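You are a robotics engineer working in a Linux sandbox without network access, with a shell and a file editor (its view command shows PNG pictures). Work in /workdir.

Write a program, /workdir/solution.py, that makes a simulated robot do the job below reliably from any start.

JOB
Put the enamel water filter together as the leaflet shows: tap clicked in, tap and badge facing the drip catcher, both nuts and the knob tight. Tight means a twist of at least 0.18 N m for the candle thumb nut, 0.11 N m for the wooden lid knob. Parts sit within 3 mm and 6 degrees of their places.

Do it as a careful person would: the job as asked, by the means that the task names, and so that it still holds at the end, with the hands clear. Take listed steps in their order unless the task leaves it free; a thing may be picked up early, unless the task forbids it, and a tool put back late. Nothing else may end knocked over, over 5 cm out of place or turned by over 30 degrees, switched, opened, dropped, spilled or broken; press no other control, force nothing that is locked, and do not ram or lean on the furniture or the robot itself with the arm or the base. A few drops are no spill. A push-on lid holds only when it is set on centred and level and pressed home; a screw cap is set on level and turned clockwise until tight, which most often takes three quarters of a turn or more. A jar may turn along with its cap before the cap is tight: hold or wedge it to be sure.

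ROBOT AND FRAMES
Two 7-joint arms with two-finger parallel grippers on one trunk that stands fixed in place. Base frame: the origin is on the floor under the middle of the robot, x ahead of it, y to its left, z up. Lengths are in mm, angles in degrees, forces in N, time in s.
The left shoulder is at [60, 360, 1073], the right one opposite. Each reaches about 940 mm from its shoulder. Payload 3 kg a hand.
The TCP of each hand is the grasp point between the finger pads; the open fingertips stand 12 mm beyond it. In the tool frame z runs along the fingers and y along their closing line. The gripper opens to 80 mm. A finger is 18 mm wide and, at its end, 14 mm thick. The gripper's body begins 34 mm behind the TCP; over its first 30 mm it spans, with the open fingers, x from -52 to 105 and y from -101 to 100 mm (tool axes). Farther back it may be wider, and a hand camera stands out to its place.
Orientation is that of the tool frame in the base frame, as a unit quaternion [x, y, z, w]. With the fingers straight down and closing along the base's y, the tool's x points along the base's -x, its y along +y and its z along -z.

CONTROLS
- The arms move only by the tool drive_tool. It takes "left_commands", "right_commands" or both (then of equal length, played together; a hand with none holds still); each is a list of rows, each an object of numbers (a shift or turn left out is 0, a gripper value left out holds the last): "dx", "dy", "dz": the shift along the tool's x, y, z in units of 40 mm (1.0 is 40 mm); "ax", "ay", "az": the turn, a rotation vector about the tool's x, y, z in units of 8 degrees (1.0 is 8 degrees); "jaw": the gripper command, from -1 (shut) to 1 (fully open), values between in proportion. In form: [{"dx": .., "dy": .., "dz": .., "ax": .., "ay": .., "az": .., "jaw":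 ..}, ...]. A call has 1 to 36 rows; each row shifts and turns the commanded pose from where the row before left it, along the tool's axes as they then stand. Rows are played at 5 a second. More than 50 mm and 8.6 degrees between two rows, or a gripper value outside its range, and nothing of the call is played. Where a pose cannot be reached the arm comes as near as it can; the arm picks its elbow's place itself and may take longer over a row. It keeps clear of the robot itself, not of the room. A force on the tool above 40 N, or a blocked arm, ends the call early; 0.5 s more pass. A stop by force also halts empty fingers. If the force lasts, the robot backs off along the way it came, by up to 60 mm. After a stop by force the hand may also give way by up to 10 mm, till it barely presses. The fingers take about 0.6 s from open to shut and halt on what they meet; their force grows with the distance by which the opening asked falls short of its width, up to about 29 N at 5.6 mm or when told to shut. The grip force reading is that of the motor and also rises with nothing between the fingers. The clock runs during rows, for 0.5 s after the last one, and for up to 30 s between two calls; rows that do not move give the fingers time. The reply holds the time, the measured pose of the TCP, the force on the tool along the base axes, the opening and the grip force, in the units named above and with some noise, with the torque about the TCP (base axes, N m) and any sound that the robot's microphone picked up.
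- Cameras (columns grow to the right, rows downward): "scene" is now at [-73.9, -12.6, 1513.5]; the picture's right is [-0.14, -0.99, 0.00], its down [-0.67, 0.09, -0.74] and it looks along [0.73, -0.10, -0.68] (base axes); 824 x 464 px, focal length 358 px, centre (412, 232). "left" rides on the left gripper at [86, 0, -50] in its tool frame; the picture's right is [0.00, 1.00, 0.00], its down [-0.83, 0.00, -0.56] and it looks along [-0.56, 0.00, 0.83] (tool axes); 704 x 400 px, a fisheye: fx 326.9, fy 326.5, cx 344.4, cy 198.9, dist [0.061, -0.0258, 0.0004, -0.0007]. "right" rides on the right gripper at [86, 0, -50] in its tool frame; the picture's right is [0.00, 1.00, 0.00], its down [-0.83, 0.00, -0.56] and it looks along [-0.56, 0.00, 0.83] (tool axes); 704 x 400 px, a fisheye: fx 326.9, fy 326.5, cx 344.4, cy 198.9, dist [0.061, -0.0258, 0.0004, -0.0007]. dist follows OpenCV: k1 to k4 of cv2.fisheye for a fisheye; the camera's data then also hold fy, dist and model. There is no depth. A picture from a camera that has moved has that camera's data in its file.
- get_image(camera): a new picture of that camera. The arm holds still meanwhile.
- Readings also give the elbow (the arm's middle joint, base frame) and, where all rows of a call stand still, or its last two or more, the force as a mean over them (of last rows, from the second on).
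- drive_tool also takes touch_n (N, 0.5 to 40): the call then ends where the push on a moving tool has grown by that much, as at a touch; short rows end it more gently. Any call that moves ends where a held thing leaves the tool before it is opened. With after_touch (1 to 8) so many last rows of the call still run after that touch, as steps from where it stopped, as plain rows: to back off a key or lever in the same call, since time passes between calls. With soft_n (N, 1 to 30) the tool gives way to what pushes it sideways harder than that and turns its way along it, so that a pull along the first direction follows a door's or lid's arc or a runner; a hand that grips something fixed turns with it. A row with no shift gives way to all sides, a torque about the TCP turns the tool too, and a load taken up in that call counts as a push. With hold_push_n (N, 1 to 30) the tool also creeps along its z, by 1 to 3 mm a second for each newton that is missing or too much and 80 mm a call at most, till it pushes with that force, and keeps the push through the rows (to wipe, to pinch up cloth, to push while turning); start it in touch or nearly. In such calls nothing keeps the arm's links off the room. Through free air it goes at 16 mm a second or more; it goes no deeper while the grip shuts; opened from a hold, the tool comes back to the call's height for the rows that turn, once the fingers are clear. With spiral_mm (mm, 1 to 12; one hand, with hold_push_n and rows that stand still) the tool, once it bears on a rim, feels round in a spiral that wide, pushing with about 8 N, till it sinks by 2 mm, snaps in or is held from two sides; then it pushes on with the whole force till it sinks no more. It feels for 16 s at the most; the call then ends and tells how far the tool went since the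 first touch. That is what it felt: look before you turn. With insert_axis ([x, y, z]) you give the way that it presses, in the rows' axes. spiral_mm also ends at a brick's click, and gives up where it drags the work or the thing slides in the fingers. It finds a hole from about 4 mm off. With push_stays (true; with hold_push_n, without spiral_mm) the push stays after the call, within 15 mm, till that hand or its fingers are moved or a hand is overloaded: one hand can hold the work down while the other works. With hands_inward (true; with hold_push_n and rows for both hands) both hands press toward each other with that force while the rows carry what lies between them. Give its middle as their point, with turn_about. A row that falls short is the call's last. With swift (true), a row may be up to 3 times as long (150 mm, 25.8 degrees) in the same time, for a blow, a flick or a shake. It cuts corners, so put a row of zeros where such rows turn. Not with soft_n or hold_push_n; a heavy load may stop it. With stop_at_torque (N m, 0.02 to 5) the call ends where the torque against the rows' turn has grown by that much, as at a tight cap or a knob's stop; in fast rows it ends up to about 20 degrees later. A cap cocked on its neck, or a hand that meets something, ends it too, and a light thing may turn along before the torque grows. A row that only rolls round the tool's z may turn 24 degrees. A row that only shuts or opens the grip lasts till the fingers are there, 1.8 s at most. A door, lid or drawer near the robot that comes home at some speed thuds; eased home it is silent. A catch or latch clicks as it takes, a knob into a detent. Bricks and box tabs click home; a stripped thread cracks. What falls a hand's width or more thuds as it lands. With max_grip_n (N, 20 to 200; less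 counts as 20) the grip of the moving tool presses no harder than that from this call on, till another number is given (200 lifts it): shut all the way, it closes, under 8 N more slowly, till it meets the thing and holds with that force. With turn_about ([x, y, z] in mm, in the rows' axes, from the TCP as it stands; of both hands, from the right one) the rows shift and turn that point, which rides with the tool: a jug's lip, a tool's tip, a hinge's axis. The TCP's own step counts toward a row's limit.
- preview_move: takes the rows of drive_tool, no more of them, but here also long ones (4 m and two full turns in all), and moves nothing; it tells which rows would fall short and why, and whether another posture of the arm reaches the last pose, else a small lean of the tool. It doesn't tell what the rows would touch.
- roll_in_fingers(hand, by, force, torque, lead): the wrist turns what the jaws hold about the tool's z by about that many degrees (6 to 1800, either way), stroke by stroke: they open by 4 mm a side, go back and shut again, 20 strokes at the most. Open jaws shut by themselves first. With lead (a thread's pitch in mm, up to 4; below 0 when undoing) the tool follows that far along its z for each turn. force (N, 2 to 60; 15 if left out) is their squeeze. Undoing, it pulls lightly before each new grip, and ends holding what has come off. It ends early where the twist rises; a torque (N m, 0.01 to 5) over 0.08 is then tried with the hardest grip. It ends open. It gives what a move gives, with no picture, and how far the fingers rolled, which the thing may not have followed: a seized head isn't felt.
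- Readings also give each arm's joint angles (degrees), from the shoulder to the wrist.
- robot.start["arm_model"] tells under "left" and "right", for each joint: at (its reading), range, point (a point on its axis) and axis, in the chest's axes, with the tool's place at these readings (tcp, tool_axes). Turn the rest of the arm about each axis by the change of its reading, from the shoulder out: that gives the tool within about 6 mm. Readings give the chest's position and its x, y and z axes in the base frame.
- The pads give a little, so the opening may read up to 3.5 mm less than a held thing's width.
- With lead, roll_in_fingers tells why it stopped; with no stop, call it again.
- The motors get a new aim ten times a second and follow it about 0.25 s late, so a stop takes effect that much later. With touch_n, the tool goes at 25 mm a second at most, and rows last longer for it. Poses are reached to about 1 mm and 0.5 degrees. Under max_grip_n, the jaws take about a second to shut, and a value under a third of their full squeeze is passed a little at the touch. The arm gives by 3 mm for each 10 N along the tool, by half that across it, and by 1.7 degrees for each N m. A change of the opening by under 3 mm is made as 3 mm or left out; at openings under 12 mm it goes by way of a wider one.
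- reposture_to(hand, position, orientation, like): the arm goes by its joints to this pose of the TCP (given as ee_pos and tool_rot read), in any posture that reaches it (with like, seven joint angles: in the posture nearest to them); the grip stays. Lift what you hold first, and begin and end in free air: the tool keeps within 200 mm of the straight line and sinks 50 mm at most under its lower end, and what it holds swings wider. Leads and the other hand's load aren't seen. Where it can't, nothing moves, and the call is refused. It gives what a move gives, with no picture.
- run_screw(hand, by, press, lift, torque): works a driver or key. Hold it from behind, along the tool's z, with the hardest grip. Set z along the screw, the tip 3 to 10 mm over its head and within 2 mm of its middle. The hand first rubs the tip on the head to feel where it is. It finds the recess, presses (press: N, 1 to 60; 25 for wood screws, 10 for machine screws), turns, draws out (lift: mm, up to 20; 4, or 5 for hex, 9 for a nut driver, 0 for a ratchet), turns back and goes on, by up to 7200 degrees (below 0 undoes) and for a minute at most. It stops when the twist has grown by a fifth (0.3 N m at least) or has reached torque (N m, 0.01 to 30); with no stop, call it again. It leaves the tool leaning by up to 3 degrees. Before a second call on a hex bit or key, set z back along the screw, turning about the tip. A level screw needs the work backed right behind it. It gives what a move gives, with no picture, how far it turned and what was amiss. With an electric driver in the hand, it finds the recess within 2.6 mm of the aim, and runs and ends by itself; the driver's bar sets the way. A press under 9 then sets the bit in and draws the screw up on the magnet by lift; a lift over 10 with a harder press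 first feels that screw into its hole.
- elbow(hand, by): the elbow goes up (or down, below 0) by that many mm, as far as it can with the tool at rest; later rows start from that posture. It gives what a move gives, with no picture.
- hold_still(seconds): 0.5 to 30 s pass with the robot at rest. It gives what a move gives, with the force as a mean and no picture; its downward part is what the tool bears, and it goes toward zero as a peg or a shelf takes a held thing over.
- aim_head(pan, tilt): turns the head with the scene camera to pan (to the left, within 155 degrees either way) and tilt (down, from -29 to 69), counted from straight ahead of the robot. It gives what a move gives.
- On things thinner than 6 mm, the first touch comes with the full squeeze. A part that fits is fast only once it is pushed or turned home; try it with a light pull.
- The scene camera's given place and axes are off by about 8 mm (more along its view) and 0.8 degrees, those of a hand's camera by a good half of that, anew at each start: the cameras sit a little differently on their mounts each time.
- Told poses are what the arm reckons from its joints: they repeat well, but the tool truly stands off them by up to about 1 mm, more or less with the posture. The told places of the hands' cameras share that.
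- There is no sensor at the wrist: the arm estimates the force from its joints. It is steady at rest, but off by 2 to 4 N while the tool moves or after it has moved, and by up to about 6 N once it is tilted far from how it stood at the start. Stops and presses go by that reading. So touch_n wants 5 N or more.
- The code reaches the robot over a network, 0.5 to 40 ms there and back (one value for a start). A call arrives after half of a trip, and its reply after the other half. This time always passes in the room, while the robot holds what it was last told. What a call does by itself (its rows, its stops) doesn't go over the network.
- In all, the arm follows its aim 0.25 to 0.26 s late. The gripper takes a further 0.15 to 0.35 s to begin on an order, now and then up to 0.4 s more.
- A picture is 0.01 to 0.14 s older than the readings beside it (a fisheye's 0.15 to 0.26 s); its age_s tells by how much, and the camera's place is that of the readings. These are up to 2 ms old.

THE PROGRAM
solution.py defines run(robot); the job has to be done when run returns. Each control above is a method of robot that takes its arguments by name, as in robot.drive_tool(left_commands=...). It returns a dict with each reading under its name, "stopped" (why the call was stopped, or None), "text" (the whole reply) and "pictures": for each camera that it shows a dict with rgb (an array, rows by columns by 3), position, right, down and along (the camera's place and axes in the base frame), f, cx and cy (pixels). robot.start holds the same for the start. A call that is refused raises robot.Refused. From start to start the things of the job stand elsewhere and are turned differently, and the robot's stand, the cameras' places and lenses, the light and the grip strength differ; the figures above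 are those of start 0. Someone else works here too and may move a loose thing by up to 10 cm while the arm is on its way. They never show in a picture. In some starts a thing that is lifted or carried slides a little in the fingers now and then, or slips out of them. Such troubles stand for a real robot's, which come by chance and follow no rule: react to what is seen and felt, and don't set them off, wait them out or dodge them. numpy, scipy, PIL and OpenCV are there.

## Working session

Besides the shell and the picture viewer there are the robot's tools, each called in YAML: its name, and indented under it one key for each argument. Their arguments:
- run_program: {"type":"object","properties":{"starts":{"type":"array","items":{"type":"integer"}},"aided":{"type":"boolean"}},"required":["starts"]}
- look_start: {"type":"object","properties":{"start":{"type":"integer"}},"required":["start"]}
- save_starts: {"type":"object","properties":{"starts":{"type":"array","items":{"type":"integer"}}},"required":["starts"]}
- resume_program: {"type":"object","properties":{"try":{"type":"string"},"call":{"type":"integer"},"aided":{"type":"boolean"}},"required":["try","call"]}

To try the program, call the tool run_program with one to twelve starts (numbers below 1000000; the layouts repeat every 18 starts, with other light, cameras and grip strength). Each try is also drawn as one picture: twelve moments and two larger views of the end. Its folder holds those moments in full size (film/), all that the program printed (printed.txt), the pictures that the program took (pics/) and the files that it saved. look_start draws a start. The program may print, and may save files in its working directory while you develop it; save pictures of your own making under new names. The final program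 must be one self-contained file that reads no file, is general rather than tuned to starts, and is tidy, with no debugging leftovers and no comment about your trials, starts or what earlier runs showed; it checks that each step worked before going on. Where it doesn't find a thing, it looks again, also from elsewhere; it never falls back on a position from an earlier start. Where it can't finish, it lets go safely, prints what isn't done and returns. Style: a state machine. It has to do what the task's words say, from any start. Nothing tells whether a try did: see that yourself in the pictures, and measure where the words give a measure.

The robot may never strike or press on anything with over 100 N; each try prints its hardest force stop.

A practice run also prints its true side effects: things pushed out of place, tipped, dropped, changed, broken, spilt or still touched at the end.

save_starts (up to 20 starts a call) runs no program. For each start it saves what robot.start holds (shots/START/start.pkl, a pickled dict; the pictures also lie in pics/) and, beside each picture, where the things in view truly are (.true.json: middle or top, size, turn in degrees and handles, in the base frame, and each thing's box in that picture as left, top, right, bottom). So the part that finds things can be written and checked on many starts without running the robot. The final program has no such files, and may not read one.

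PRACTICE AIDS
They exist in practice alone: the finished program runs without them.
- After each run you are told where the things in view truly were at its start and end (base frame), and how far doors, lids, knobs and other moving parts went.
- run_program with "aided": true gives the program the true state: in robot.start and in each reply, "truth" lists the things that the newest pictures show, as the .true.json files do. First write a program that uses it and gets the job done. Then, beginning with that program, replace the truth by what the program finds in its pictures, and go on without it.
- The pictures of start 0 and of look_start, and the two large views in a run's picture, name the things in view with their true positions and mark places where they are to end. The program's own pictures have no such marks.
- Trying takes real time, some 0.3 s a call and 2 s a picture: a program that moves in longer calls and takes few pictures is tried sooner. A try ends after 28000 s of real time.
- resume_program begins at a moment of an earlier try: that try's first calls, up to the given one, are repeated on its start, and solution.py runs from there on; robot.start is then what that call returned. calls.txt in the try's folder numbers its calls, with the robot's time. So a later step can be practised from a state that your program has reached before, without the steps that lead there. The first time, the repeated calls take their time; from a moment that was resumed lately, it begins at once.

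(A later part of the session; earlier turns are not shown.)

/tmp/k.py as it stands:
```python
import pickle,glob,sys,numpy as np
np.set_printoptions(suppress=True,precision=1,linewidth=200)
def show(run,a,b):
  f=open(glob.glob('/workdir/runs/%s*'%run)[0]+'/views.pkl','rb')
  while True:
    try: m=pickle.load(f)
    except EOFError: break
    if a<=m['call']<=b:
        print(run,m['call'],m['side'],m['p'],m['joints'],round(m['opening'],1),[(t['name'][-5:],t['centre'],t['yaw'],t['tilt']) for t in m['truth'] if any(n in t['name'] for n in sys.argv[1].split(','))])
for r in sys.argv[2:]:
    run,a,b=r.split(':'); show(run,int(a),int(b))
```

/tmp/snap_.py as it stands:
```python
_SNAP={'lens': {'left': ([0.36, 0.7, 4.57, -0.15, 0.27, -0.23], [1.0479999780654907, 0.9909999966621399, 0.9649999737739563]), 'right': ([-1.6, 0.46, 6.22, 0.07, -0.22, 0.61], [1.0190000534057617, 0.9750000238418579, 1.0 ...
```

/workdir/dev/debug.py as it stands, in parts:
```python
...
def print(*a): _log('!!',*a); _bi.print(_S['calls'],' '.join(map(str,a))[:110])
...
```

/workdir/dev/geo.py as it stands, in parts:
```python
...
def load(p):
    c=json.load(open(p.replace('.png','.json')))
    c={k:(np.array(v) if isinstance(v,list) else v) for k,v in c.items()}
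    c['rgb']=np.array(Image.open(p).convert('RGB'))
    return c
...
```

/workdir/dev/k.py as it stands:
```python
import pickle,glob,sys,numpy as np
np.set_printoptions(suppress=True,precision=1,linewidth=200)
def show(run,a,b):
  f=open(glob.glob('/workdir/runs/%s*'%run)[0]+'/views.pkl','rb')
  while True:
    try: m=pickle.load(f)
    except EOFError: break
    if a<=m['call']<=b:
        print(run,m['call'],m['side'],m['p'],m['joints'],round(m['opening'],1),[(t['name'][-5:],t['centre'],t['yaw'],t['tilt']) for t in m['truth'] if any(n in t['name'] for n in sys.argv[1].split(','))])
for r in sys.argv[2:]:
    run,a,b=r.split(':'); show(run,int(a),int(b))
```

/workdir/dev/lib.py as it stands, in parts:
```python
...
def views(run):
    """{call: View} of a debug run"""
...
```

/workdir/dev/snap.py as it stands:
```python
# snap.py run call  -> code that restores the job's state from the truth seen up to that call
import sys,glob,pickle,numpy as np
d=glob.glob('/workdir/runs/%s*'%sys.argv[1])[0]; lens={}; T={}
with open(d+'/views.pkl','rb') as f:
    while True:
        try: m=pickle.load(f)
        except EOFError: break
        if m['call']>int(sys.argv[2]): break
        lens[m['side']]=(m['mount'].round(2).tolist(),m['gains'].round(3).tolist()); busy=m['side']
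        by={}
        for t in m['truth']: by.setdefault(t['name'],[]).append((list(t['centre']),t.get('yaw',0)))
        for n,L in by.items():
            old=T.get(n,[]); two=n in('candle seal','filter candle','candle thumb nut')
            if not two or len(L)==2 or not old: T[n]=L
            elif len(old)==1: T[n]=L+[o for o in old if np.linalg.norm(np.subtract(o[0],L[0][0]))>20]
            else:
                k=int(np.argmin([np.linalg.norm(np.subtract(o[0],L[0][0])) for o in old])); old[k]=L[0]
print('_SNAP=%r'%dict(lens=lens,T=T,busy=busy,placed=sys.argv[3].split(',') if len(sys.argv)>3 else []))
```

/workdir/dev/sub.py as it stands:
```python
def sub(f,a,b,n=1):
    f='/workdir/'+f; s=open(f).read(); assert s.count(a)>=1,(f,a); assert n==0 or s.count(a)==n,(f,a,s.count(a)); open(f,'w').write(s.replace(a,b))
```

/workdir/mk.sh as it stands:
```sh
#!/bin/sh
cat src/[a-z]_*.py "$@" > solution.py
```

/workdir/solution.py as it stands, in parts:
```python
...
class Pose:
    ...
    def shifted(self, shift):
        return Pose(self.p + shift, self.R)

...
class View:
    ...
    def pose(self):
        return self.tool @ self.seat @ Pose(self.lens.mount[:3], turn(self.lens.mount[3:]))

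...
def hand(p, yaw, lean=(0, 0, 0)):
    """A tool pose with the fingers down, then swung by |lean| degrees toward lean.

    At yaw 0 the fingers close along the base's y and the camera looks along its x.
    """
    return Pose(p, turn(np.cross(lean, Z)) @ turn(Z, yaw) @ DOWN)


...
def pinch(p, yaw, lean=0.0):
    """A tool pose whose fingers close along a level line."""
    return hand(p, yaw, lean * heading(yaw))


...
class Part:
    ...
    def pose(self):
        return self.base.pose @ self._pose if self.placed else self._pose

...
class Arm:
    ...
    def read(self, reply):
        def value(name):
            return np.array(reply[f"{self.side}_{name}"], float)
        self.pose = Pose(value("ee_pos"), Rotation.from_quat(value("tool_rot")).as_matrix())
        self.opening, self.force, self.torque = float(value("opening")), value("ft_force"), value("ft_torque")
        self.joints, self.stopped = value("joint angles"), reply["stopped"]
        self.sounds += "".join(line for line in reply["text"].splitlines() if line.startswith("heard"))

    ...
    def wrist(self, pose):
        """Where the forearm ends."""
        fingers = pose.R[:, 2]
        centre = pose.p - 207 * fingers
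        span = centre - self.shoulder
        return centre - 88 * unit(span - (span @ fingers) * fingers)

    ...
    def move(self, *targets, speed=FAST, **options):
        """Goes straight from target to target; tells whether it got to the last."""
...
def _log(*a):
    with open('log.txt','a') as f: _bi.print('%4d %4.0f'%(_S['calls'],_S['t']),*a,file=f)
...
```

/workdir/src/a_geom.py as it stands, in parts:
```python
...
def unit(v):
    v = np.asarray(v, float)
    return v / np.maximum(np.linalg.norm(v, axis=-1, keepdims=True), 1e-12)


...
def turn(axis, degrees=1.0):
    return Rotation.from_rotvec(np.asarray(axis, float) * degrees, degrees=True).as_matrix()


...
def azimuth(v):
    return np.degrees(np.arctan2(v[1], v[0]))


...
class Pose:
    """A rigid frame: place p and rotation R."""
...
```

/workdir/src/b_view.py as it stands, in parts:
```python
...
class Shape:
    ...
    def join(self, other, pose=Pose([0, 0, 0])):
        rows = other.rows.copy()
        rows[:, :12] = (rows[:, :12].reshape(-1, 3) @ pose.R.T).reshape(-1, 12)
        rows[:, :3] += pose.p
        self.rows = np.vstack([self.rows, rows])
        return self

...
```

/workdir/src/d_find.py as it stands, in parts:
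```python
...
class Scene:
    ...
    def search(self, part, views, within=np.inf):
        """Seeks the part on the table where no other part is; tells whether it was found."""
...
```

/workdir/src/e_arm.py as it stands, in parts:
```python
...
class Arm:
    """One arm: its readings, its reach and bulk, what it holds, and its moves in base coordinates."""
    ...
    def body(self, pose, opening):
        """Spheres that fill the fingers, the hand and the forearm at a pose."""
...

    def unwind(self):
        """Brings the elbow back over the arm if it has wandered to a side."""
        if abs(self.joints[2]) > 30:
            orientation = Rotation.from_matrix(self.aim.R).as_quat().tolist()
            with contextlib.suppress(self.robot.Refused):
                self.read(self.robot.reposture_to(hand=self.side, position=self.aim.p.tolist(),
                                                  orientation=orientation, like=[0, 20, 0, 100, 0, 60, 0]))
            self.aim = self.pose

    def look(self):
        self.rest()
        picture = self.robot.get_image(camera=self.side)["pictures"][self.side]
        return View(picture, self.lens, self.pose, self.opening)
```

run_program:
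  starts: [49,54,57,60,62,63]
  aided: true

```text
start 49: the program ran to its end; ended at 1899 s after 1194 calls; force stops 0; side effects: none; picture: runs/048_start49/film.png
truly, at the start (base frame, mm): oak filter stand middle [763.0, -54.0, 767.0], turned -90.0 degrees; drip catcher middle [597.0, 178.0, 741.0], turned 100.0 degrees; enamel tank middle [798.0, 165.0, 790.0], turned -90.0 degrees; enamel top chamber middle [809.0, -301.0, 790.0], turned -89.0 degrees; candle seal middle [624.0, 90.0, 735.0], turned -140.0 degrees; filter candle middle [612.0, -533.0, 766.0], turned 85.0 degrees; candle seal middle [567.0, -208.0, 735.0], turned 114.0 degrees; filter candle middle [738.0, -440.0, 766.0], turned 164.0 degrees; enamel lid middle [820.0, 420.0, 755.0], turned 66.0 degrees; push-in tap middle [609.0, 280.0, 772.0], turned -73.0 degrees; candle thumb nut middle [575.0, -86.0, 737.0], turned 136.0 degrees; wooden lid knob middle [670.0, -386.0, 741.0], turned -99.0 degrees; tap rest middle [601.0, 277.0, 742.0], turned -73.0 degrees
truly, at the end (base frame, mm): oak filter stand middle [666.0, -68.0, 767.0], turned -89.0 degrees; drip catcher middle [562.0, -68.0, 755.0], turned 91.0 degrees; enamel tank middle [710.0, -67.0, 856.0], turned -89.0 degrees; enamel top chamber middle [711.0, -68.0, 966.0], turned -90.0 degrees; enamel lid middle [711.0, -69.0, 1044.0], turned 35.0 degrees; push-in tap middle [592.0, -69.0, 837.0], turned -89.0 degrees; wooden lid knob middle [711.0, -69.0, 1070.0], turned 17.0 degrees; tap rest middle [601.0, 277.0, 742.0], turned -73.0 degrees; bean packet middle [728.0, 690.0, 750.0], turned -6.0 degrees
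truly, parts that move: yellow mailer right inner wall turns from 90 (shut) to 0 (open) degrees: 0 at the start, 0 to 0 on the way, 0 at the end; yellow mailer right wall top turns from 90 (shut) to 0 (open) degrees: 0 at the start, 0 to 0 on the way, 0 at the end
1194 The water filter is put together.

start 54: the program ran to its end; ended at 1801 s after 1081 calls; force stops 0; side effects: none; picture: runs/048_start54/film.png
truly, at the start (base frame, mm): oak filter stand middle [812.0, -127.0, 767.0], turned -88.0 degrees; drip catcher middle [629.0, 91.0, 741.0], turned -79.0 degrees; enamel tank middle [853.0, 143.0, 790.0], turned -139.0 degrees; enamel top chamber middle [807.0, -337.0, 790.0], turned -89.0 degrees; candle seal middle [595.0, -37.0, 735.0], turned -99.0 degrees; filter candle middle [656.0, -389.0, 766.0], turned -82.0 degrees; candle seal middle [804.0, -525.0, 735.0], turned 121.0 degrees; filter candle middle [887.0, -560.0, 766.0], turned -118.0 degrees; enamel lid middle [816.0, 416.0, 755.0], turned 157.0 degrees; push-in tap middle [686.0, 185.0, 772.0], turned -109.0 degrees; candle thumb nut middle [608.0, -241.0, 737.0], turned -161.0 degrees; candle thumb nut middle [741.0, -558.0, 737.0], turned -172.0 degrees; wooden lid knob middle [673.0, -605.0, 741.0], turned -35.0 degrees; tap rest middle [679.0, 188.0, 742.0], turned -109.0 degrees
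truly, at the end (base frame, mm): oak filter stand middle [666.0, -82.0, 767.0], turned -91.0 degrees; drip catcher middle [562.0, -82.0, 755.0], turned -91.0 degrees; enamel tank middle [710.0, -82.0, 856.0], turned -91.0 degrees; enamel top chamber middle [710.0, -83.0, 966.0], turned -91.0 degrees; enamel lid middle [712.0, -83.0, 1044.0], turned 105.0 degrees; push-in tap middle [592.0, -81.0, 837.0], turned -91.0 degrees; wooden lid knob middle [712.0, -83.0, 1070.0], turned 4.0 degrees; bean packet middle [728.0, 640.0, 750.0], turned -6.0 degrees
truly, parts that move: yellow mailer right inner wall turns from 90 (shut) to 0 (open) degrees: 0 at the start, 0 to 0 on the way, 0 at the end
1081 The water filter is put together.

start 57: the program ran to its end; ended at 1635 s after 999 calls; force stops 0; side effects: none; picture: runs/048_start57/film.png
truly, at the start (base frame, mm): oak filter stand middle [749.0, -21.0, 767.0], turned -86.0 degrees; drip catcher middle [644.0, 161.0, 741.0], turned -108.0 degrees; enamel tank middle [867.0, 218.0, 790.0], turned -79.0 degrees; enamel top chamber middle [886.0, -240.0, 790.0], turned -1.0 degrees; candle seal middle [680.0, -347.0, 735.0], turned 58.0 degrees; filter candle middle [733.0, -210.0, 766.0], turned -129.0 degrees; candle seal middle [753.0, -481.0, 735.0], turned 164.0 degrees; filter candle middle [592.0, -249.0, 766.0], turned 36.0 degrees; enamel lid middle [799.0, 433.0, 755.0], turned 178.0 degrees; push-in tap middle [682.0, 292.0, 772.0], turned -95.0 degrees; candle thumb nut middle [619.0, -171.0, 737.0], turned -117.0 degrees; candle thumb nut middle [626.0, -448.0, 737.0], turned 77.0 degrees; wooden lid knob middle [755.0, -311.0, 741.0], turned 12.0 degrees; tap rest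 middle [674.0, 293.0, 742.0], turned -95.0 degrees
truly, at the end (base frame, mm): oak filter stand middle [664.0, -20.0, 767.0], turned -90.0 degrees; drip catcher middle [560.0, -20.0, 755.0], turned 90.0 degrees; enamel tank middle [707.0, -19.0, 856.0], turned -89.0 degrees; enamel top chamber middle [708.0, -21.0, 966.0], turned -90.0 degrees; enamel lid middle [708.0, -21.0, 1044.0], turned 102.0 degrees; push-in tap middle [589.0, -21.0, 837.0], turned -89.0 degrees; wooden lid knob middle [708.0, -21.0, 1070.0], turned 175.0 degrees; tap rest middle [674.0, 293.0, 742.0], turned -95.0 degrees; bean packet middle [728.0, 740.0, 750.0], turned -6.0 degrees
999 The water filter is put together.

start 60: the program ran to its end; ended at 1791 s after 1087 calls; force stops 0; side effects: none; picture: runs/048_start60/film.png
truly, at the start (base frame, mm): oak filter stand middle [740.0, -28.0, 767.0], turned -88.0 degrees; drip catcher middle [601.0, 232.0, 741.0], turned -86.0 degrees; enamel tank middle [865.0, 210.0, 790.0], turned -83.0 degrees; enamel top chamber middle [850.0, -284.0, 790.0], turned -152.0 degrees; candle seal middle [653.0, -296.0, 735.0], turned -96.0 degrees; filter candle middle [587.0, -467.0, 766.0], turned -152.0 degrees; candle seal middle [582.0, -176.0, 735.0], turned -58.0 degrees; filter candle middle [644.0, -238.0, 766.0], turned -172.0 degrees; enamel lid middle [728.0, 513.0, 755.0], turned 140.0 degrees; push-in tap middle [690.0, 333.0, 772.0], turned -59.0 degrees; candle thumb nut middle [573.0, -238.0, 737.0], turned -45.0 degrees; candle thumb nut middle [693.0, -387.0, 737.0], turned -96.0 degrees; wooden lid knob middle [561.0, -66.0, 741.0], turned 89.0 degrees; tap rest middle [684.0, 329.0, 742.0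], turned -59.0 degrees
truly, at the end (base frame, mm): oak filter stand middle [665.0, -38.0, 767.0], turned -89.0 degrees; drip catcher middle [561.0, -37.0, 755.0], turned -89.0 degrees; enamel tank middle [709.0, -36.0, 856.0], turned -90.0 degrees; enamel top chamber middle [709.0, -36.0, 966.0], turned -91.0 degrees; enamel lid middle [708.0, -35.0, 1044.0], turned 91.0 degrees; push-in tap middle [590.0, -36.0, 837.0], turned -90.0 degrees; wooden lid knob middle [708.0, -35.0, 1070.0], turned 130.0 degrees; tap rest middle [684.0, 329.0, 742.0], turned -59.0 degrees; bean packet middle [728.0, 740.0, 750.0], turned -6.0 degrees
truly, parts that move: yellow mailer right inner wall turns from 90 (shut) to 0 (open) degrees: 0 at the start, 0 to 0 on the way, 0 at the end
1087 The water filter is put together.

start 62: the program ran to its end; ended at 1705 s after 1036 calls; force stops 0; side effects: none; picture: runs/048_start62/film.png
truly, at the start (base frame, mm): oak filter stand middle [839.0, -13.0, 767.0], turned -89.0 degrees; drip catcher middle [606.0, 187.0, 741.0], turned 172.0 degrees; enamel tank middle [774.0, 247.0, 790.0], turned -88.0 degrees; enamel top chamber middle [823.0, -265.0, 790.0], turned 14.0 degrees; candle seal middle [612.0, 67.0, 735.0], turned 45.0 degrees; filter candle middle [575.0, -214.0, 766.0], turned -79.0 degrees; candle seal middle [677.0, -346.0, 735.0], turned -164.0 degrees; filter candle middle [762.0, -420.0, 766.0], turned 123.0 degrees; enamel lid middle [795.0, 502.0, 755.0], turned 156.0 degrees; push-in tap middle [615.0, 327.0, 772.0], turned -55.0 degrees; candle thumb nut middle [570.0, -293.0, 737.0], turned 125.0 degrees; candle thumb nut middle [774.0, -519.0, 737.0], turned -26.0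 degrees; wooden lid knob middle [612.0, -123.0, 741.0], turned -91.0 degrees; tap rest middle [609.0, 322.0, 742.0], turned -55.0 degrees
truly, at the end (base frame, mm): oak filter stand middle [664.0, -51.0, 767.0], turned -90.0 degrees; drip catcher middle [560.0, -51.0, 755.0], turned 90.0 degrees; enamel tank middle [708.0, -51.0, 856.0], turned -90.0 degrees; enamel top chamber middle [708.0, -52.0, 966.0], turned -90.0 degrees; enamel lid middle [708.0, -52.0, 1044.0], turned 125.0 degrees; push-in tap middle [590.0, -52.0, 837.0], turned -90.0 degrees; wooden lid knob middle [708.0, -52.0, 1070.0], turned 42.0 degrees; tap rest middle [609.0, 322.0, 742.0], turned -55.0 degrees; bean packet middle [728.0, 740.0, 750.0], turned -6.0 degrees
truly, parts that move: yellow mailer right inner wall turns from 90 (shut) to 0 (open) degrees: 0 at the start, 0 to 0 on the way, 0 at the end
1036 The water filter is put together.

start 63: the program ran to its end; ended at 1776 s after 1075 calls; force stops 0; side effects: none; picture: runs/048_start63/film.png
truly, at the start (base frame, mm): oak filter stand middle [789.0, 26.0, 767.0], turned -87.0 degrees; drip catcher middle [655.0, 213.0, 741.0], turned 94.0 degrees; enamel tank middle [839.0, 309.0, 790.0], turned -84.0 degrees; enamel top chamber middle [838.0, -227.0, 790.0], turned -89.0 degrees; candle seal middle [586.0, -8.0, 735.0], turned -139.0 degrees; filter candle middle [662.0, -444.0, 766.0], turned 154.0 degrees; candle seal middle [646.0, -130.0, 735.0], turned 10.0 degrees; filter candle middle [814.0, -369.0, 766.0], turned -21.0 degrees; enamel lid middle [715.0, 551.0, 755.0], turned 62.0 degrees; push-in tap middle [645.0, 323.0, 772.0], turned -112.0 degrees; candle thumb nut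 middle [688.0, -184.0, 737.0], turned 60.0 degrees; candle thumb nut middle [558.0, 110.0, 737.0], turned 139.0 degrees; wooden lid knob middle [633.0, -294.0, 741.0], turned -173.0 degrees; tap rest middle [638.0, 326.0, 742.0], turned -112.0 degrees
truly, at the end (base frame, mm): oak filter stand middle [664.0, -28.0, 767.0], turned -84.0 degrees; drip catcher middle [561.0, -38.0, 755.0], turned 96.0 degrees; enamel tank middle [708.0, -22.0, 856.0], turned -83.0 degrees; enamel top chamber middle [708.0, -21.0, 966.0], turned -83.0 degrees; enamel lid middle [709.0, -21.0, 1044.0], turned -8.0 degrees; push-in tap middle [591.0, -37.0, 837.0], turned -83.0 degrees; wooden lid knob middle [709.0, -21.0, 1070.0], turned -153.0 degrees; tap rest middle [638.0, 326.0, 742.0], turned -112.0 degrees
truly, parts that move: yellow mailer right inner wall turns from 90 (shut) to 0 (open) degrees: 0 at the start, 0 to 0 on the way, 0 at the end; yellow mailer right wall top turns from 90 (shut) to 0 (open) degrees: 0 at the start, 0 to 0 on the way, 0 at the end
399 fit_nuts: the right hand stopped on its way: stopped in row 21 (right hand): the arm was blocked; the commande
1075 The water filter is put together.
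```

```bash
cd /workdir; cat > an.sh <<'E'
#!/bin/bash
# an.sh RUN : events and odd holds of all starts of a run
for d in runs/$1_*; do echo "# $d"; grep -E '!!|STOP|heard' $d/log.txt | grep -v -e snap -e 'put together' | cut -c1-170; python3 - $d <<'P'
import sys,re
out=[];cur=[]
for l in open(sys.argv[1]+'/log.txt'):
    m=re.search(r'hold (.*) (True|False) (\d+)/(\d+) \[(.*?)\] \[(.*?)\](.*)',l)
    if m:
        p=list(map(float,m[5].split())); r=list(map(float,m[6].split()))
        if abs(p[2])>3.5 or max(map(abs,r))>6 or m[2]=='False' or int(m[3])<0.35*int(m[4]): print(l.rstrip()[:150])
    m=re.search(r'err \[(.*?)\]',l)
    if m and ' see ' in l:
        e=list(map(float,m[1].split())); h,x=map(int,re.search(r'(\d+)/(\d+)',l).groups())
        if 2<max(map(abs,e)) and h>0.6*x and h>=12: print(l.rstrip()[:150])
    if 'confirm' in l and 'False' in l or 'pushed False' in l or ' search ' in l: print(l.rstrip()[:150])
    m=re.search(r'stroke (\d+).*twist (\S+)',l)
    if m:
        if float(m[2])>0.12: cur.append(m[2][1:])
    elif cur and ('see' in l or 'plan' in l): out.append(' '.join(cur)); cur=[]
print('   twists:',' | '.join(out))
P
done
E
chmod +x an.sh; ./an.sh 048; awk '$1>=385 && $1<=412' runs/048_start63/log.txt | cut -c1-170
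```

```text
# runs/048_start49
 745 1174     search thumb nut True [ 736.3 -573.   730. ] err [ 0.3 -0.   0. ]
   twists: .19 .14 .26 .16 .17 .19 .14 .21 .19 .25 | .14 .22 .24 | .28
# runs/048_start54
  78  160     search thumb nut False [ 741.7 -558.8  730. ] err [ 0.7 -0.8  0. ]
 864 1465     search lid True [809.5 480.7 730. ] err [-0.5  0.7  0.5]
   twists: .15 .17 .43 | .42 | .15 .23 .34
# runs/048_start57
 288  464     STOP stopped in row 13 (right hand): the arm was blocked; the commanded pose is now the measured one
 589  975     see filter candle 38/60 [705.3 -54.6 928. ]  err [-0.7  2.4 -2. ]
   twists: .20 .14 .32 | .17 .14 .26 .28 | .27
# runs/048_start60
 111  200     search tank True [813.9 197.4 730. ] err [-1.1  0.4  0. ] yaw -0.4
 185  308    pushed False [562.6 -40.8 839.2] [-4.8 -0.2 -0.3]
 230  371     see top chamber 56/63 [ 850.  -284.1  732.2]  err [ 0.  -0.1  2.2] yaw 0.3
 342  546     see top chamber 68/105 [707.7 -34.4 906.2]  err [-0.3  2.6  0.2] yaw -2.8
   twists: .21 .24 .20 .25 | .15 .22 .16 .30 | .18 .21
# runs/048_start62
   twists: .19 .36 | .13 .21 .25 .32 | .27
# runs/048_start63
 399  679     STOP stopped in row 21 (right hand): the arm was blocked; the commanded pose is now the measured one
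 399  679 !! fit_nuts: the right hand stopped on its way: stopped in row 21 (right hand): the arm was blocked; the commanded pose is now the measured one
   twists: .21 .31 | .23 .42 | .15 .27
 385  657    lowered to -0.1 above [713.6 -59.2 997.8] F [0.9 0.5 1.4] open 42.6
 390  666     see filter candle 62/82 [713.8 -59.  928.8] tilt 0.5 err [ 0.1  0.8 -1.2]
 390  666    confirm filter candle True
 390  666 == fit_nuts
 397  672     see stand 208/248 [664.2 -28.6 730. ]  err [ 0.2 -0.6  0. ] yaw 0.3
 397  672     see top chamber 117/132 [707.9 -21.9 905.9]  err [-0.1  0.1 -0.1] yaw -0.2
 397  672     turn tank True 6.7 68/103 err [ 1.3 -1.   0. ] yaw -0.3
 397  672     turn top chamber True 7.3 40/40 err [-0.1  0.  -0. ] yaw -0.7
 397  672   plan thumb nut 4.1 right [ 688. -185.  746.] yaw 60 lean 0 -> [ 704.   16. 1025.] yaw 127 lean 0
 399  679     STOP stopped in row 21 (right hand): the arm was blocked; the commanded pose is now the measured one
 399  679 !! fit_nuts: the right hand stopped on its way: stopped in row 21 (right hand): the arm was blocked; the commanded pose is now the measured one
 399  679 == recover
 399  679 == take_stock
```

```bash
cd /workdir; awk '$1>=276 && $1<=296' runs/048_start57/log.txt | cut -c1-170; sed -n '280,292p' runs/048_start57/calls.txt; python3 dev/k.py tank,stand,top 048_start57:276:296; python3 dev/k.py tank,stand,top,nut 048_start63:390:412 | cut -c1-330; ls runs/048_start63/film | head -20; awk '$1>=412 && $1<=450' runs/048_start63/log.txt | cut -c1-170
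```

```text
 277  446    lowered to -0.9 above [ 706.2  -58.6 1001.8] F [ 0.5 -1.  -0.2] open 30.0
 282  453 == place_candles
 282  453   plan filter candle 7.6 right [ 733. -210.  798.] yaw 45 lean 0 -> [704.  19. 998.] yaw 92 lean 0
 286  460     see filter candle 80/80 [ 732.5 -208.6  729. ]  err [-0.5  1.4 -1. ]
 288  464     STOP stopped in row 13 (right hand): the arm was blocked; the commanded pose is now the measured one
 289  465   plan filter candle 7.7 right [ 733. -209.  798.] yaw 45 lean 0 -> [704.  19. 998.] yaw 92 lean 0
 293  469     see filter candle 80/80 [ 732.6 -208.8  728.9]  err [-0.4  1.2 -1.1]
280 452.0 s drive_tool
281 453.0 s hold_still
282 453.0 s get_image
283 455.1 s drive_tool
284 458.9 s drive_tool
285 459.9 s hold_still
286 459.9 s get_image
287 460.9 s drive_tool
288 463.9 s drive_tool
289 465.4 s drive_tool
290 467.0 s drive_tool
291 467.9 s drive_tool
292 468.9 s hold_still
048_start57 282 right [ 686.6  -20.4 1085.9] [ 42.4  32.1 -19.7  72.5  10.6  77.2  23.1] 41.0 [('stand', [664.0, -21.0, 767.0], -90.0, 0), (' tank', [705.0, -21.0, 856.0], -89.0, 0), ('amber', [705.0, -21.0, 966.0], -88.0, 0)]
048_start57 286 right [ 733.9 -209.9  857.1] [ 25.8  40.6 -15.6  93.2  13.8  48.  -40.6] 69.0 [('stand', [664.0, -21.0, 767.0], -90.0, 0), (' tank', [705.0, -21.0, 856.0], -89.0, 0), ('amber', [705.0, -21.0, 966.0], -88.0, 0)]
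048_start57 293 right [ 732.1 -208.6  858. ] [ 25.6  40.3 -15.1  93.4  13.2  48.1 -40. ] 69.0 [('stand', [664.0, -21.0, 767.0], -90.0, 0), (' tank', [706.0, -19.0, 856.0], -88.0, 0), ('amber', [707.0, -18.0, 966.0], -88.0, 0)]
048_start63 390 right [ 686.2  -25.  1085.1] [ 47.5  32.6 -27.2  73.6  14.5  77.2  14.1] 54.6 [('stand', [664.0, -28.0, 767.0], -84.0, 0), (' tank', [706.0, -22.0, 856.0], -83.0, 0), ('amber', [708.0, -22.0, 966.0], -82.0, 0), ('b nut', [688.0, -184.0, 737.0], 60.0, 0), ('b nut', [558.0, 110.0, 737.0], 139.0, 0)]
048_start63 394 right [ 596.5  -36.7 1085.6] [ 56.2  14.7 -27.9  99.1   7.3  68.1  20.3] 79.5 [('stand', [664.0, -28.0, 767.0], -84.0, 0), (' tank', [706.0, -22.0, 856.0], -83.0, 0), ('amber', [708.0, -22.0, 966.0], -82.0, 0), ('b nut', [688.0, -184.0, 737.0], 60.0, 0), ('b nut', [558.0, 110.0, 737.0], 139.0, 0)]
048_start63 397 right [ 515.1  -45.  1042.7] [ 61.9  -4.5 -25.7 133.2 -20.1  34.9  44.2] 79.5 [('stand', [664.0, -28.0, 767.0], -84.0, 0), (' tank', [706.0, -22.0, 856.0], -83.0, 0), ('amber', [708.0, -22.0, 966.0], -82.0, 0), ('b nut', [688.0, -184.0, 737.0], 60.0, 0), ('b nut', [558.0, 110.0, 737.0], 139.0, 0)]
048_start63 405 left [ 579.8  499.9 1090. ] [-11.   -2.5  -4.  118.7  -0.2  63.5 -14.9] 79.5 [('stand', [664.0, -28.0, 767.0], -84.0, 0), (' tank', [708.0, -23.0, 856.0], -83.0, 0), ('amber', [709.0, -21.0, 966.0], -82.0, 0), ('b nut', [688.0, -184.0, 737.0], 60.0, 0), ('b nut', [558.0, 110.0, 737.0], 139.0, 0)]
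048_start63 408 left [700.2 480.5 979.9] [-12.6  22.8   2.2 101.1  -1.1  56.  -79.9] 79.5 [('stand', [664.0, -28.0, 767.0], -84.0, 0), (' tank', [708.0, -23.0, 856.0], -83.0, 0), ('amber', [709.0, -21.0, 966.0], -82.0, 0), ('b nut', [688.0, -184.0, 737.0], 60.0, 0), ('b nut', [558.0, 110.0, 737.0], 139.0, 0)]
048_start63 411 left [ 601.2  199.4 1090.5] [  8.2   2.1   8.3 113.    0.   65.   16.9] 79.5 [('stand', [664.0, -28.0, 767.0], -84.0, 0), (' tank', [708.0, -23.0, 856.0], -83.0, 0), ('amber', [709.0, -21.0, 966.0], -82.0, 0), ('b nut', [688.0, -184.0, 737.0], 60.0, 0), ('b nut', [558.0, 110.0, 737.0], 139.0, 0)]
00_0s.png
01_69s.png
02_125s.png
03_180s.png
04_292s.png
05_407s.png
06_628s.png
07_864s.png
08_1066s.png
09_1255s.png
10_1544s.png
11_1776s.png
 422  709   stock missing []
 429  716     see stand 211/254 [664.  -28.1 730.1]  err [ 0.  -0.1  0.1] yaw 0.3
 429  716     see top chamber 114/128 [709.5 -21.3 905.8]  err [ 0.5 -0.3 -0.2] yaw -0.7
 429  716     turn tank True 7.2 67/100 err [-0.9  0.5  0. ] yaw 0.2
 429  716     turn top chamber True 7.6 40/40 err [ 0.5 -0.3 -0. ] yaw -0.4
 429  716 == place_stand
 429  716 == place_catcher
 429  716 == place_tank
 429  716 == fit_tap
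 429  716 == place_chamber
 429  716 == place_seals
 429  716 == place_candles
 429  716 == fit_nuts
 436  722     see stand 210/248 [664.1 -28.2 729.9]  err [ 0.1 -0.2 -0.1] yaw 0.3
 436  722     see top chamber 111/128 [709.5 -21.3 905.8]  err [ 0.5 -0.3 -0.2] yaw -0.4
 436  722     turn tank True 7.1 70/100 err [-0.8  0.4  0. ] yaw 0.1
 436  722     turn top chamber True 7.6 40/40 err [ 0.5 -0.3 -0. ] yaw -0.4
 436  722   plan thumb nut 4.2 right [ 688. -184.  746.] yaw 60 lean 0 -> [ 705.   17. 1025.] yaw 68 lean 0
 440  731     see thumb nut 58/60 [ 687.6 -183.8  729.8]  err [-0.4  0.2 -0.2]
 444  738     see thumb nut 56/60 [ 687.6 -183.7  729.7]  err [-0.4  0.3 -0.3]
```

```bash
cd /workdir; ls dev shots | head -100 | tr '\n' ' '; grep -l arm_model dev/*.py; cat res.sh; python3 - <<'E'
import pickle,glob
s=pickle.load(open(sorted(glob.glob('/workdir/shots/*/start.pkl'))[0],'rb'))
for j in s['arm_model']['right']['joints'] if 'joints' in s['arm_model']['right'] else s['arm_model']['right'].items(): print(j)
print(s['arm_model']['right'].keys())
E
```

```text
dev: ba.py base.py cal.py debug.py dry.py e1.py e2.py e3.py e4.py fresh.py geo.py hist.py k.py lib.py m1.pkl m1.py m2.py m3.py m4.py meas.py p1.py pad.py pad2.py pad3.py s1.py s2.py s3.py s4.py s5.py sheet.py show.py snap.py sub.py t1.py t10.py t11.py t12.py t13.py t2.py t20.py t21.py t22.py t3.py t4.py t49.py t5.py t6.py t7.py t8.py t9.py t_common.py t_pick.py unused.py v1.py v10.py v11.py v12.py v13.py v14.py v15.py v2.py v3.py v4.py v5.py v6.py v7.py v8.py v9.py x1.py x2.py x3.py x4.py x5.py zoom.py  shots: 0 1 10 11 12 13 14 15 16 17 2 3 4 5 6 7 8 9 #!/bin/sh
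# res.sh run call placed [experiment]
cd /workdir; python3 dev/snap.py $1 $2 $3 > /tmp/snap_.py; ./mk.sh dev/debug.py /tmp/snap_.py $4
('at', [1.67, -34.42, 0.59, 152.07, 0.37, 62.38, 1.98])
('range', [[-164.0, 164.0], [-99.0, 99.0], [-164.0, 164.0], [6.0, 174.0], [-164.0, 164.0], [-33.0, 179.0], [-209.0, 119.0]])
('point', [[60.0, -360.0, 0.0], [60.0, -360.0, 0.0], [-118.6, -365.2, 260.7], [-50.6, -362.4, 307.3], [327.6, -348.7, 202.2], [327.6, -348.7, 202.2], [415.5, -345.7, 95.2]])
('axis', [[0.0, 0.0, 1.0], [-0.0292, 0.9996, 0.0], [-0.5651, -0.0165, 0.8249], [-0.0377, 0.9993, -0.0059], [0.8853, 0.0307, -0.464], [-0.0347, 0.9994, -0.0001], [-0.0004, -0.0001, -1.0]])
('slides', [False, False, False, False, False, False, False])
('tcp', [415.5, -345.7, -4.8])
('tool_axes', [[-1.0, -0.0001, 0.0004], [-0.0001, 1.0, -0.0001], [-0.0004, -0.0001, -1.0]])
dict_keys(['at', 'range', 'point', 'axis', 'slides', 'tcp', 'tool_axes'])
```

```bash
cd /workdir/dev; cat > fk.py <<'E'
from lib import *
AM=pickle.load(open('/workdir/shots/0/start.pkl','rb'))['arm_model']
def fk(side,q):
    m=AM[side]; T=Pose([0,0,1073]); pts=[];axs=[]
    for a,p,ax,v in zip(m['at'],m['point'],m['axis'],q):
        pts.append(T(p)); axs.append(T.R@ax); T=T@Pose(p,turn(ax,v-a))@Pose(-np.array(p))
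    return np.array(pts),np.array(axs),T(m['tcp'])
def raw(run):
    d=glob.glob('/workdir/runs/%s*'%run)[0]; M=[]
    with open(d+'/views.pkl','rb') as f:
        while True:
            try: M.append(pickle.load(f))
            except EOFError: return M
class R: 
    start={f'{s}_{k}':v for s in('left','right') for k,v in dict(ee_pos=[0,0,0],tool_rot=[0,1,0,0],opening=80,ft_force=[0,0,0],ft_torque=[0,0,0],**{'joint angles':[0]*7}).items()}|dict(stopped=None,text='')
ARMS={s:Arm(R,s) for s in('left','right')}
def swivel(side,q):
    P,A,t=fk(side,q); s,e,w=P[0],P[3],P[4]; u=unit(w-s); up=unit(Z-u[2]*u); o=e-s-((e-s)@u)*u
    return np.degrees(np.arctan2(np.cross(up,o)@u,up@o))
if __name__=='__main__':
    for run,calls in (('048_start57',(282,286)),('048_start63',(390,397,440,444))):
        for m in raw(run):
            if m['call'] in calls:
                P,A,t=fk(m['side'],m['joints']); pose=Pose(m['p'],m['R']); B=ARMS[m['side']].body(pose,60)[-7:]
                print(run,m['call'],m['joints'],'tcp',t,m['p'],'\n elbow',P[3],'wrist',P[4],'j6 axis',A[5],'j5',A[4],'swivel %.0f'%swivel(m['side'],m['joints']),'\n model wrist',B[0],B[1],B[-1])
    import collections
    S=[(abs(swivel(m['side'],m['joints'])),d,m['call']) for d in sorted(os.listdir('/workdir/runs')) if d[:3] in('047','048') for m in raw(d)]
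    print(np.percentile([s[0] for s in S],[50,75,90,99,100]))
E
python3 fk.py
```

```text
048_start57 282 [ 42.4  32.1 -19.7  72.5  10.6  77.2  23.1] tcp [ 686.96  -20.11 1086.12] [ 686.6  -20.4 1085.9] 
 elbow [ 251.32 -222.96 1299.46] wrist [ 606.16  -54.67 1293.15] j6 axis [-0.39  0.92  0.  ] j5 [ 0.9   0.38 -0.22] swivel -11 
 model wrist [ 609.63  -62.31 1293.05   60.  ] [ 573.92    3.65 1293.13   60.  ] [ 333.24 -211.99 1300.09   68.  ]
048_start57 286 [ 25.8  40.6 -15.6  93.2  13.8  48.  -40.6] tcp [ 733.67 -209.82  857.5 ] [ 733.9 -209.9  857.1] 
 elbow [ 309.1  -264.22 1261.27] wrist [ 645.69 -217.31 1064.34] j6 axis [-0.08  1.    0.  ] j5 [ 0.74  0.06 -0.67] swivel -10 
 model wrist [ 647.62 -229.16 1063.93   60.  ] [ 631.33 -155.95 1063.95   60.  ] [ 383.63 -287.93 1224.25   68.  ]
048_start63 390 [ 47.5  32.6 -27.2  73.6  14.5  77.2  14.1] tcp [ 686.21  -24.91 1085.42] [ 686.2  -25.  1085.1] 
 elbow [ 244.56 -214.4  1299.73] wrist [ 603.78  -55.73 1292.4 ] j6 axis [-0.36  0.93 -0.  ] j5 [ 0.91  0.35 -0.22] swivel -15 
 model wrist [ 608.61  -66.15 1292.17   60.  ] [ 573.19   -0.04 1292.04   60.  ] [ 331.61 -214.55 1302.02   68.  ]
048_start63 397 [ 61.9  -4.5 -25.7 133.2 -20.1  34.9  44.2] tcp [ 514.76  -44.73 1042.57] [ 515.1  -45.  1042.7] 
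 elbow [ 114.77 -333.4  1393.88] wrist [ 393.25 -121.44 1215.59] j6 axis [-0.74  0.64 -0.23] j5 [ 0.61  0.48 -0.63] swivel 2 
 model wrist [ 389.19 -117.67 1214.33   60.  ] [ 337.26  -66.04 1198.1    60.  ] [ 171.18 -291.12 1360.05   68.  ]
048_start63 440 [ 11.4  39.6   4.6 102.7  -5.2  38.2 -41.1] tcp [ 687.7  -183.6   804.13] [ 688.2 -184.   804.8] 
 elbow [ 318.25 -301.18 1264.1 ] wrist [ 605.25 -211.09 1011.55] j6 axis [-0.33  0.95 -0.  ] j5 [ 0.58  0.2  -0.79] swivel 3 
 model wrist [ 603.9  -207.08 1012.05   60.  ] [ 583.26 -134.97 1011.69   60.  ] [ 371.99 -272.42 1214.03   68.  ]
048_start63 444 [ 11.4  46.7   4.4 100.5  -5.6  33.1 -41.1] tcp [ 687.38 -183.62  745.6 ] [ 687.6 -183.7  745.7] 
 elbow [ 339.48 -297.19 1229.89] wrist [ 604.65 -212.91  952.67] j6 axis [-0.33  0.94  0.  ] j5 [ 0.51  0.18 -0.84] swivel 3 
 model wrist [ 603.18 -207.79  952.79   60.  ] [ 583.25 -135.49  953.08   60.  ] [ 388.65 -267.8  1174.65   68.  ]
[ 3.99  7.51 13.18 26.67 40.55]
```

```bash
cd /workdir; cat > dev/x6.py <<'E'

def _sw(arm,rep=None):
    rep=rep or arm.robot.hold_still(seconds=0.5); arm.read(rep)
    s,e,w=arm.shoulder,np.array(rep[arm.side+'_elbow']),arm.wrist(arm.pose); u=unit(w-s); up=unit(Z-u[2]*u); o=e-s-((e-s)@u)*u
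    return 'sw %.1f'%np.degrees(np.arctan2(np.cross(up,o)@u,up@o)),arm.pose.p,arm.joints,e,'t',rep['time']
def experiment(job):
    arm=job.arms[1]; arm.aim=arm.pose
    _log(*_sw(arm))
    for by in (30,30,100):
        try:
            rep=arm.robot.elbow(hand='right',by=by); _log(by,*_sw(arm,rep)); _log(rep['text'][:300].replace('\n',' | '))
        except arm.robot.Refused as e: _log('refused',e)
    A=hand([686,-20,1086],20); B=pinch([515,-45,1043],6,20); C=hand([688,-184,1043],60); D=hand([688,-184,900],60); H=arm.home
    arm.move(arm.aim.shifted(Z*230))
    for rnd in range(2):
        for name,p in (('A',A),('B',B),('C',C),('H',H),('A',A),('C',C),('H',H)):
            arm.move(p); _log(name,*_sw(arm))
            if rnd:
                try: _log('   ->',*_sw(arm,arm.robot.elbow(hand='right',by=60)))
                except arm.robot.Refused as e: _log('refused',e)
E
./res.sh 048_start57 286 -s1 dev/x6.py; tail -25 solution.py | head -3 | cut -c1-200
```

```text
        if '_SNAP' in globals():
            _restore(job); first=[job.take_stock]; job.take_stock=lambda:(job.__dict__.pop('take_stock'),job.place_stand)[1]
        experiment(job) if 'experiment' in globals() else job.run()
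```

resume_program:
  try: "048_start57"
  call: 286
  aided: true

```text
start 57: the program ran to its end; ended at 519 s after 41 calls; force stops 0; side effects: none; picture: runs/049_start57/film.png
truly, at the start (base frame, mm): oak filter stand middle [749.0, -21.0, 767.0], turned -86.0 degrees; drip catcher middle [644.0, 161.0, 741.0], turned -108.0 degrees; enamel tank middle [867.0, 218.0, 790.0], turned -79.0 degrees; enamel top chamber middle [886.0, -240.0, 790.0], turned -1.0 degrees; candle seal middle [680.0, -347.0, 735.0], turned 58.0 degrees; filter candle middle [733.0, -210.0, 766.0], turned -129.0 degrees; candle seal middle [753.0, -481.0, 735.0], turned 164.0 degrees; filter candle middle [592.0, -249.0, 766.0], turned 36.0 degrees; enamel lid middle [799.0, 433.0, 755.0], turned 178.0 degrees; push-in tap middle [682.0, 292.0, 772.0], turned -95.0 degrees; candle thumb nut middle [619.0, -171.0, 737.0], turned -117.0 degrees; candle thumb nut middle [626.0, -448.0, 737.0], turned 77.0 degrees; wooden lid knob middle [755.0, -311.0, 741.0], turned 12.0 degrees; tap rest middle [674.0, 293.0, 742.0], turned -95.0 degrees
truly, at the end (base frame, mm): oak filter stand middle [664.0, -21.0, 767.0], turned -90.0 degrees; drip catcher middle [560.0, -20.0, 755.0], turned 90.0 degrees; enamel tank middle [705.0, -21.0, 856.0], turned -89.0 degrees; enamel top chamber middle [705.0, -21.0, 966.0], turned -88.0 degrees; candle seal middle [704.0, 19.0, 925.0], turned 150.0 degrees; filter candle middle [733.0, -210.0, 766.0], turned -129.0 degrees; candle seal middle [707.0, -60.0, 925.0], turned -121.0 degrees; filter candle middle [592.0, -249.0, 766.0], turned 36.0 degrees; enamel lid middle [799.0, 433.0, 755.0], turned 178.0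 degrees; push-in tap middle [587.0, -24.0, 837.0], turned -89.0 degrees; candle thumb nut middle [619.0, -171.0, 737.0], turned -117.0 degrees; candle thumb nut middle [626.0, -448.0, 737.0], turned 77.0 degrees; wooden lid knob middle [755.0, -311.0, 741.0], turned 12.0 degrees; tap rest middle [674.0, 293.0, 742.0], turned -95.0 degrees; bean packet middle [728.0, 740.0, 750.0], turned -6.0 degrees
```

```bash
cd /workdir; cut -c1-330 runs/049_start57/log.txt
```

```text
   1  462 sw -11.7 [ 733.7 -210.   857. ] [ 25.8  40.6 -15.6  93.2  13.8  48.  -40.6] [ 309.  -264.1 1261. ] t 461.9
   2  463 30 sw -11.7 [ 733.7 -210.   857. ] [ 25.8  40.6 -15.6  93.2  13.8  48.  -40.6] [ 309.  -264.1 1261. ] t 462.7
   2  463 time: 462.7 | left_ee_pos: [581.1, 499.9, 1090.0] | left_tool_rot: [0.002, 1.0, 0.0, 0.0] | left_ft_force: [0.0, 3.5, -0.4] | left_ft_torque: [-0.35, -0.08, -0.03] | left_opening: 35.5 | left_gripper_force: 0.0 | left_joint angles: [-9.8, -2.2, -5.2, 118.3, -0.3, 63.9, -15.0] | left_elbow: [128.0, 378.7, 1391.9] | ri
   3  464 30 sw -11.7 [ 733.7 -210.   857. ] [ 25.8  40.6 -15.6  93.2  13.8  48.  -40.6] [ 309.  -264.1 1261. ] t 463.5
   3  464 time: 463.5 | left_ee_pos: [581.1, 499.9, 1090.0] | left_tool_rot: [0.002, 1.0, 0.0, 0.0] | left_ft_force: [0.0, 3.4, -0.5] | left_ft_torque: [-0.35, -0.08, -0.03] | left_opening: 35.5 | left_gripper_force: 0.0 | left_joint angles: [-9.8, -2.2, -5.2, 118.3, -0.3, 63.9, -15.0] | left_elbow: [128.0, 378.7, 1391.9] | ri
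   4  464 100 sw -11.7 [ 733.7 -210.   857. ] [ 25.8  40.6 -15.6  93.2  13.8  48.  -40.6] [ 309.  -264.1 1261. ] t 464.3
   4  464 time: 464.3 | left_ee_pos: [581.1, 499.9, 1090.0] | left_tool_rot: [0.002, 1.0, 0.0, 0.0] | left_ft_force: [0.2, 3.5, -0.6] | left_ft_torque: [-0.35, -0.06, -0.03] | left_opening: 35.5 | left_gripper_force: 0.0 | left_joint angles: [-9.8, -2.2, -5.2, 118.3, -0.3, 63.9, -15.0] | left_elbow: [128.0, 378.7, 1391.9] | ri
   7  469 A sw -11.5 [ 686.4  -19.4 1086.1] [ 42.   32.  -19.1  72.5  10.4  77.2   3.4] [ 252.  -224.1 1300. ] t 469.1
   9  472 B sw 2.1 [ 515.3  -43.4 1043. ] [ 56.3  -4.1 -19.9 132.7 -19.7  35.5  44.9] [ 113.9 -329.9 1394. ] t 471.8
  11  475 C sw -9.7 [ 687.8 -182.9 1042.6] [ 36.5  21.1 -24.   96.2   9.2  64.8 -49.9] [ 228.1 -276.9 1340.9] t 475.1
  13  478 H sw 2.3 [ 580.2 -498.8 1090.7] [ 26.5  -3.  -40.8 118.2  -2.4  64.5 -13. ] [ 125.1 -387.9 1392. ] t 478.4
  15  482 A sw -12.5 [ 686.1  -19.5 1085.4] [ 43.   31.9 -20.3  73.   10.9  76.9   3.2] [ 250.  -222.1 1300.1] t 482.5
  17  485 C sw -7.8 [ 688.  -183.7 1043. ] [ 32.9  20.6 -19.9  96.2   7.8  64.8 -49.1] [ 230.1 -284.  1341. ] t 485.4
  19  489 H sw 1.8 [ 580.7 -499.5 1090.5] [ 19.7  -2.7 -34.2 118.3  -1.8  64.1 -13.9] [ 126.1 -386.  1392.1] t 488.9
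  21  493 A sw -9.6 [ 685.8  -19.1 1084.7] [ 39.9  31.7 -15.9  72.7   8.5  77.    4.5] [ 253.8 -228.1 1299.9] t 492.8
  22  494    -> sw -9.6 [ 685.9  -19.1 1084.7] [ 39.9  31.7 -15.9  72.7   8.5  77.    4.5] [ 253.8 -228.1 1299.9] t 493.6
  24  496 B sw 1.7 [ 514.7  -44.2 1042.2] [ 52.5  -4.1 -16.2 133.2 -19.5  34.9  44.4] [ 112.  -329.2 1393.8] t 496.3
  25  497    -> sw 1.7 [ 514.6  -44.2 1042.2] [ 52.5  -4.1 -16.2 133.2 -19.5  34.8  44.4] [ 112.  -329.2 1393.8] t 497.1
  27  500 C sw -10.0 [ 688.  -183.3 1042.1] [ 37.2  21.4 -24.8  96.    9.5  65.1 -50.3] [ 227.9 -276.  1340. ] t 500.4
  28  501    -> sw -10.0 [ 688.  -183.3 1042.1] [ 37.2  21.4 -24.8  96.    9.5  65.1 -50.3] [ 227.9 -276.  1340. ] t 501.2
  30  505 H sw 2.3 [ 579.9 -499.5 1089.6] [ 24.5  -3.1 -38.9 118.6  -2.2  63.8 -13.5] [ 124. -388. 1392.] t 504.7
  31  506    -> sw 2.3 [ 579.9 -499.5 1089.7] [ 24.5  -3.1 -38.9 118.6  -2.2  63.8 -13.5] [ 124. -388. 1392.] t 505.5
  33  509 A sw -11.9 [ 685.4  -19.3 1084.6] [ 42.3  32.  -19.3  72.8  10.2  77.1   3.7] [ 251.  -222.9 1299.9] t 509.4
  34  510    -> sw -11.9 [ 685.4  -19.3 1084.6] [ 42.3  32.  -19.3  72.8  10.2  77.1   3.7] [ 251.  -222.9 1299.9] t 510.2
  36  513 C sw -7.7 [ 687.9 -183.2 1041.9] [ 32.6  20.7 -19.4  96.1   7.4  64.8 -48.9] [ 229.9 -284.  1341. ] t 513.1
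  37  514    -> sw -7.7 [ 687.9 -183.2 1041.9] [ 32.6  20.7 -19.4  96.1   7.4  64.8 -48.9] [ 229.9 -284.  1341. ] t 514.0
  39  518 H sw 1.8 [ 580.4 -499.9 1090. ] [ 19.2  -2.7 -33.7 118.4  -1.7  63.9 -14.1] [ 126.1 -386.1 1392. ] t 518.0
  40  519    -> sw 1.8 [ 580.5 -499.9 1090. ] [ 19.2  -2.7 -33.7 118.4  -1.7  63.9 -14.1] [ 126.1 -386.1 1392. ] t 518.9
  40  519 end; cpu 1 s
```

```bash
cd /workdir; cat > /tmp/e.py <<'E'
import sys; sys.path.insert(0,'/workdir/dev')
from sub import sub
s=open('src/e_arm.py').read()
a=s.index('    def unwind(self):'); b=s.index('    def look(self):')
s=s[:a]+'''    def unwind(self):
        """Brings the elbow back over the arm, where body() takes it to be, if it has wandered to a side."""
        if abs(self.joints[2]) > 7:
            like = self.joints * [0, 1, 0, 1, 0, 1, 1]
            like[0] = azimuth(self.wrist(self.aim) - self.shoulder)
            orientation = Rotation.from_matrix(self.aim.R).as_quat().tolist()
            with contextlib.suppress(self.robot.Refused):
                self.read(self.robot.reposture_to(hand=self.side, position=self.aim.p.tolist(),
                                                  orientation=orientation, like=like.tolist()))
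            self.aim = self.pose

'''+s[b:]
open('src/e_arm.py','w').write(s)
E
python3 /tmp/e.py; python3 - <<'E'
s=open('/workdir/dev/x6.py').read()
s=s[:s.index('    for by in')]+'''    A=hand([686,-20,1086],20); B=pinch([515,-45,1043],6,20); B2=pinch([600,-30,1110],-25,20); C=hand([688,-184,1043],60); D=hand([700,-330,880],60);H=arm.home
    arm.unwind(); _log('  ->',*_sw(arm))
    arm.move(arm.aim.shifted(Z*230))
    for name,p in (('A',A),('B',B),('C',C),('H',H),('A',A),('C',C),('H',H),('B2',B2),('C',C),('H',H),('D',D),('H',H),('B',B),('C',C)):
        arm.move(p); _log(name,*_sw(arm))
        arm.unwind(); _log('  ->',*_sw(arm))
'''
open('/workdir/dev/x6.py','w').write(s)
E
./res.sh 048_start57 286 -s1 dev/x6.py
```

```text
(no output)
```

resume_program:
  try: "048_start57"
  call: 286
  aided: true

```text
start 57: the program ran to its end; ended at 538 s after 56 calls; force stops 0; side effects: none; picture: runs/050_start57/film.png
truly, at the start (base frame, mm): oak filter stand middle [749.0, -21.0, 767.0], turned -86.0 degrees; drip catcher middle [644.0, 161.0, 741.0], turned -108.0 degrees; enamel tank middle [867.0, 218.0, 790.0], turned -79.0 degrees; enamel top chamber middle [886.0, -240.0, 790.0], turned -1.0 degrees; candle seal middle [680.0, -347.0, 735.0], turned 58.0 degrees; filter candle middle [733.0, -210.0, 766.0], turned -129.0 degrees; candle seal middle [753.0, -481.0, 735.0], turned 164.0 degrees; filter candle middle [592.0, -249.0, 766.0], turned 36.0 degrees; enamel lid middle [799.0, 433.0, 755.0], turned 178.0 degrees; push-in tap middle [682.0, 292.0, 772.0], turned -95.0 degrees; candle thumb nut middle [619.0, -171.0, 737.0], turned -117.0 degrees; candle thumb nut middle [626.0, -448.0, 737.0], turned 77.0 degrees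; wooden lid knob middle [755.0, -311.0, 741.0], turned 12.0 degrees; tap rest middle [674.0, 293.0, 742.0], turned -95.0 degrees
truly, at the end (base frame, mm): oak filter stand middle [664.0, -21.0, 767.0], turned -90.0 degrees; drip catcher middle [560.0, -20.0, 755.0], turned 90.0 degrees; enamel tank middle [705.0, -21.0, 856.0], turned -89.0 degrees; enamel top chamber middle [705.0, -21.0, 966.0], turned -88.0 degrees; filter candle middle [733.0, -210.0, 766.0], turned -129.0 degrees; filter candle middle [592.0, -249.0, 766.0], turned 36.0 degrees; enamel lid middle [799.0, 433.0, 755.0], turned 178.0 degrees; push-in tap middle [587.0, -24.0, 837.0], turned -89.0 degrees; candle thumb nut middle [619.0, -171.0, 737.0], turned -117.0 degrees; candle thumb nut middle [626.0, -448.0, 737.0], turned 77.0 degrees; wooden lid knob middle [755.0, -311.0, 741.0], turned 12.0 degrees; tap rest middle [674.0, 293.0, 742.0], turned -95.0 degrees; bean packet middle [728.0, 740.0, 750.0], turned -6.0 degrees
```

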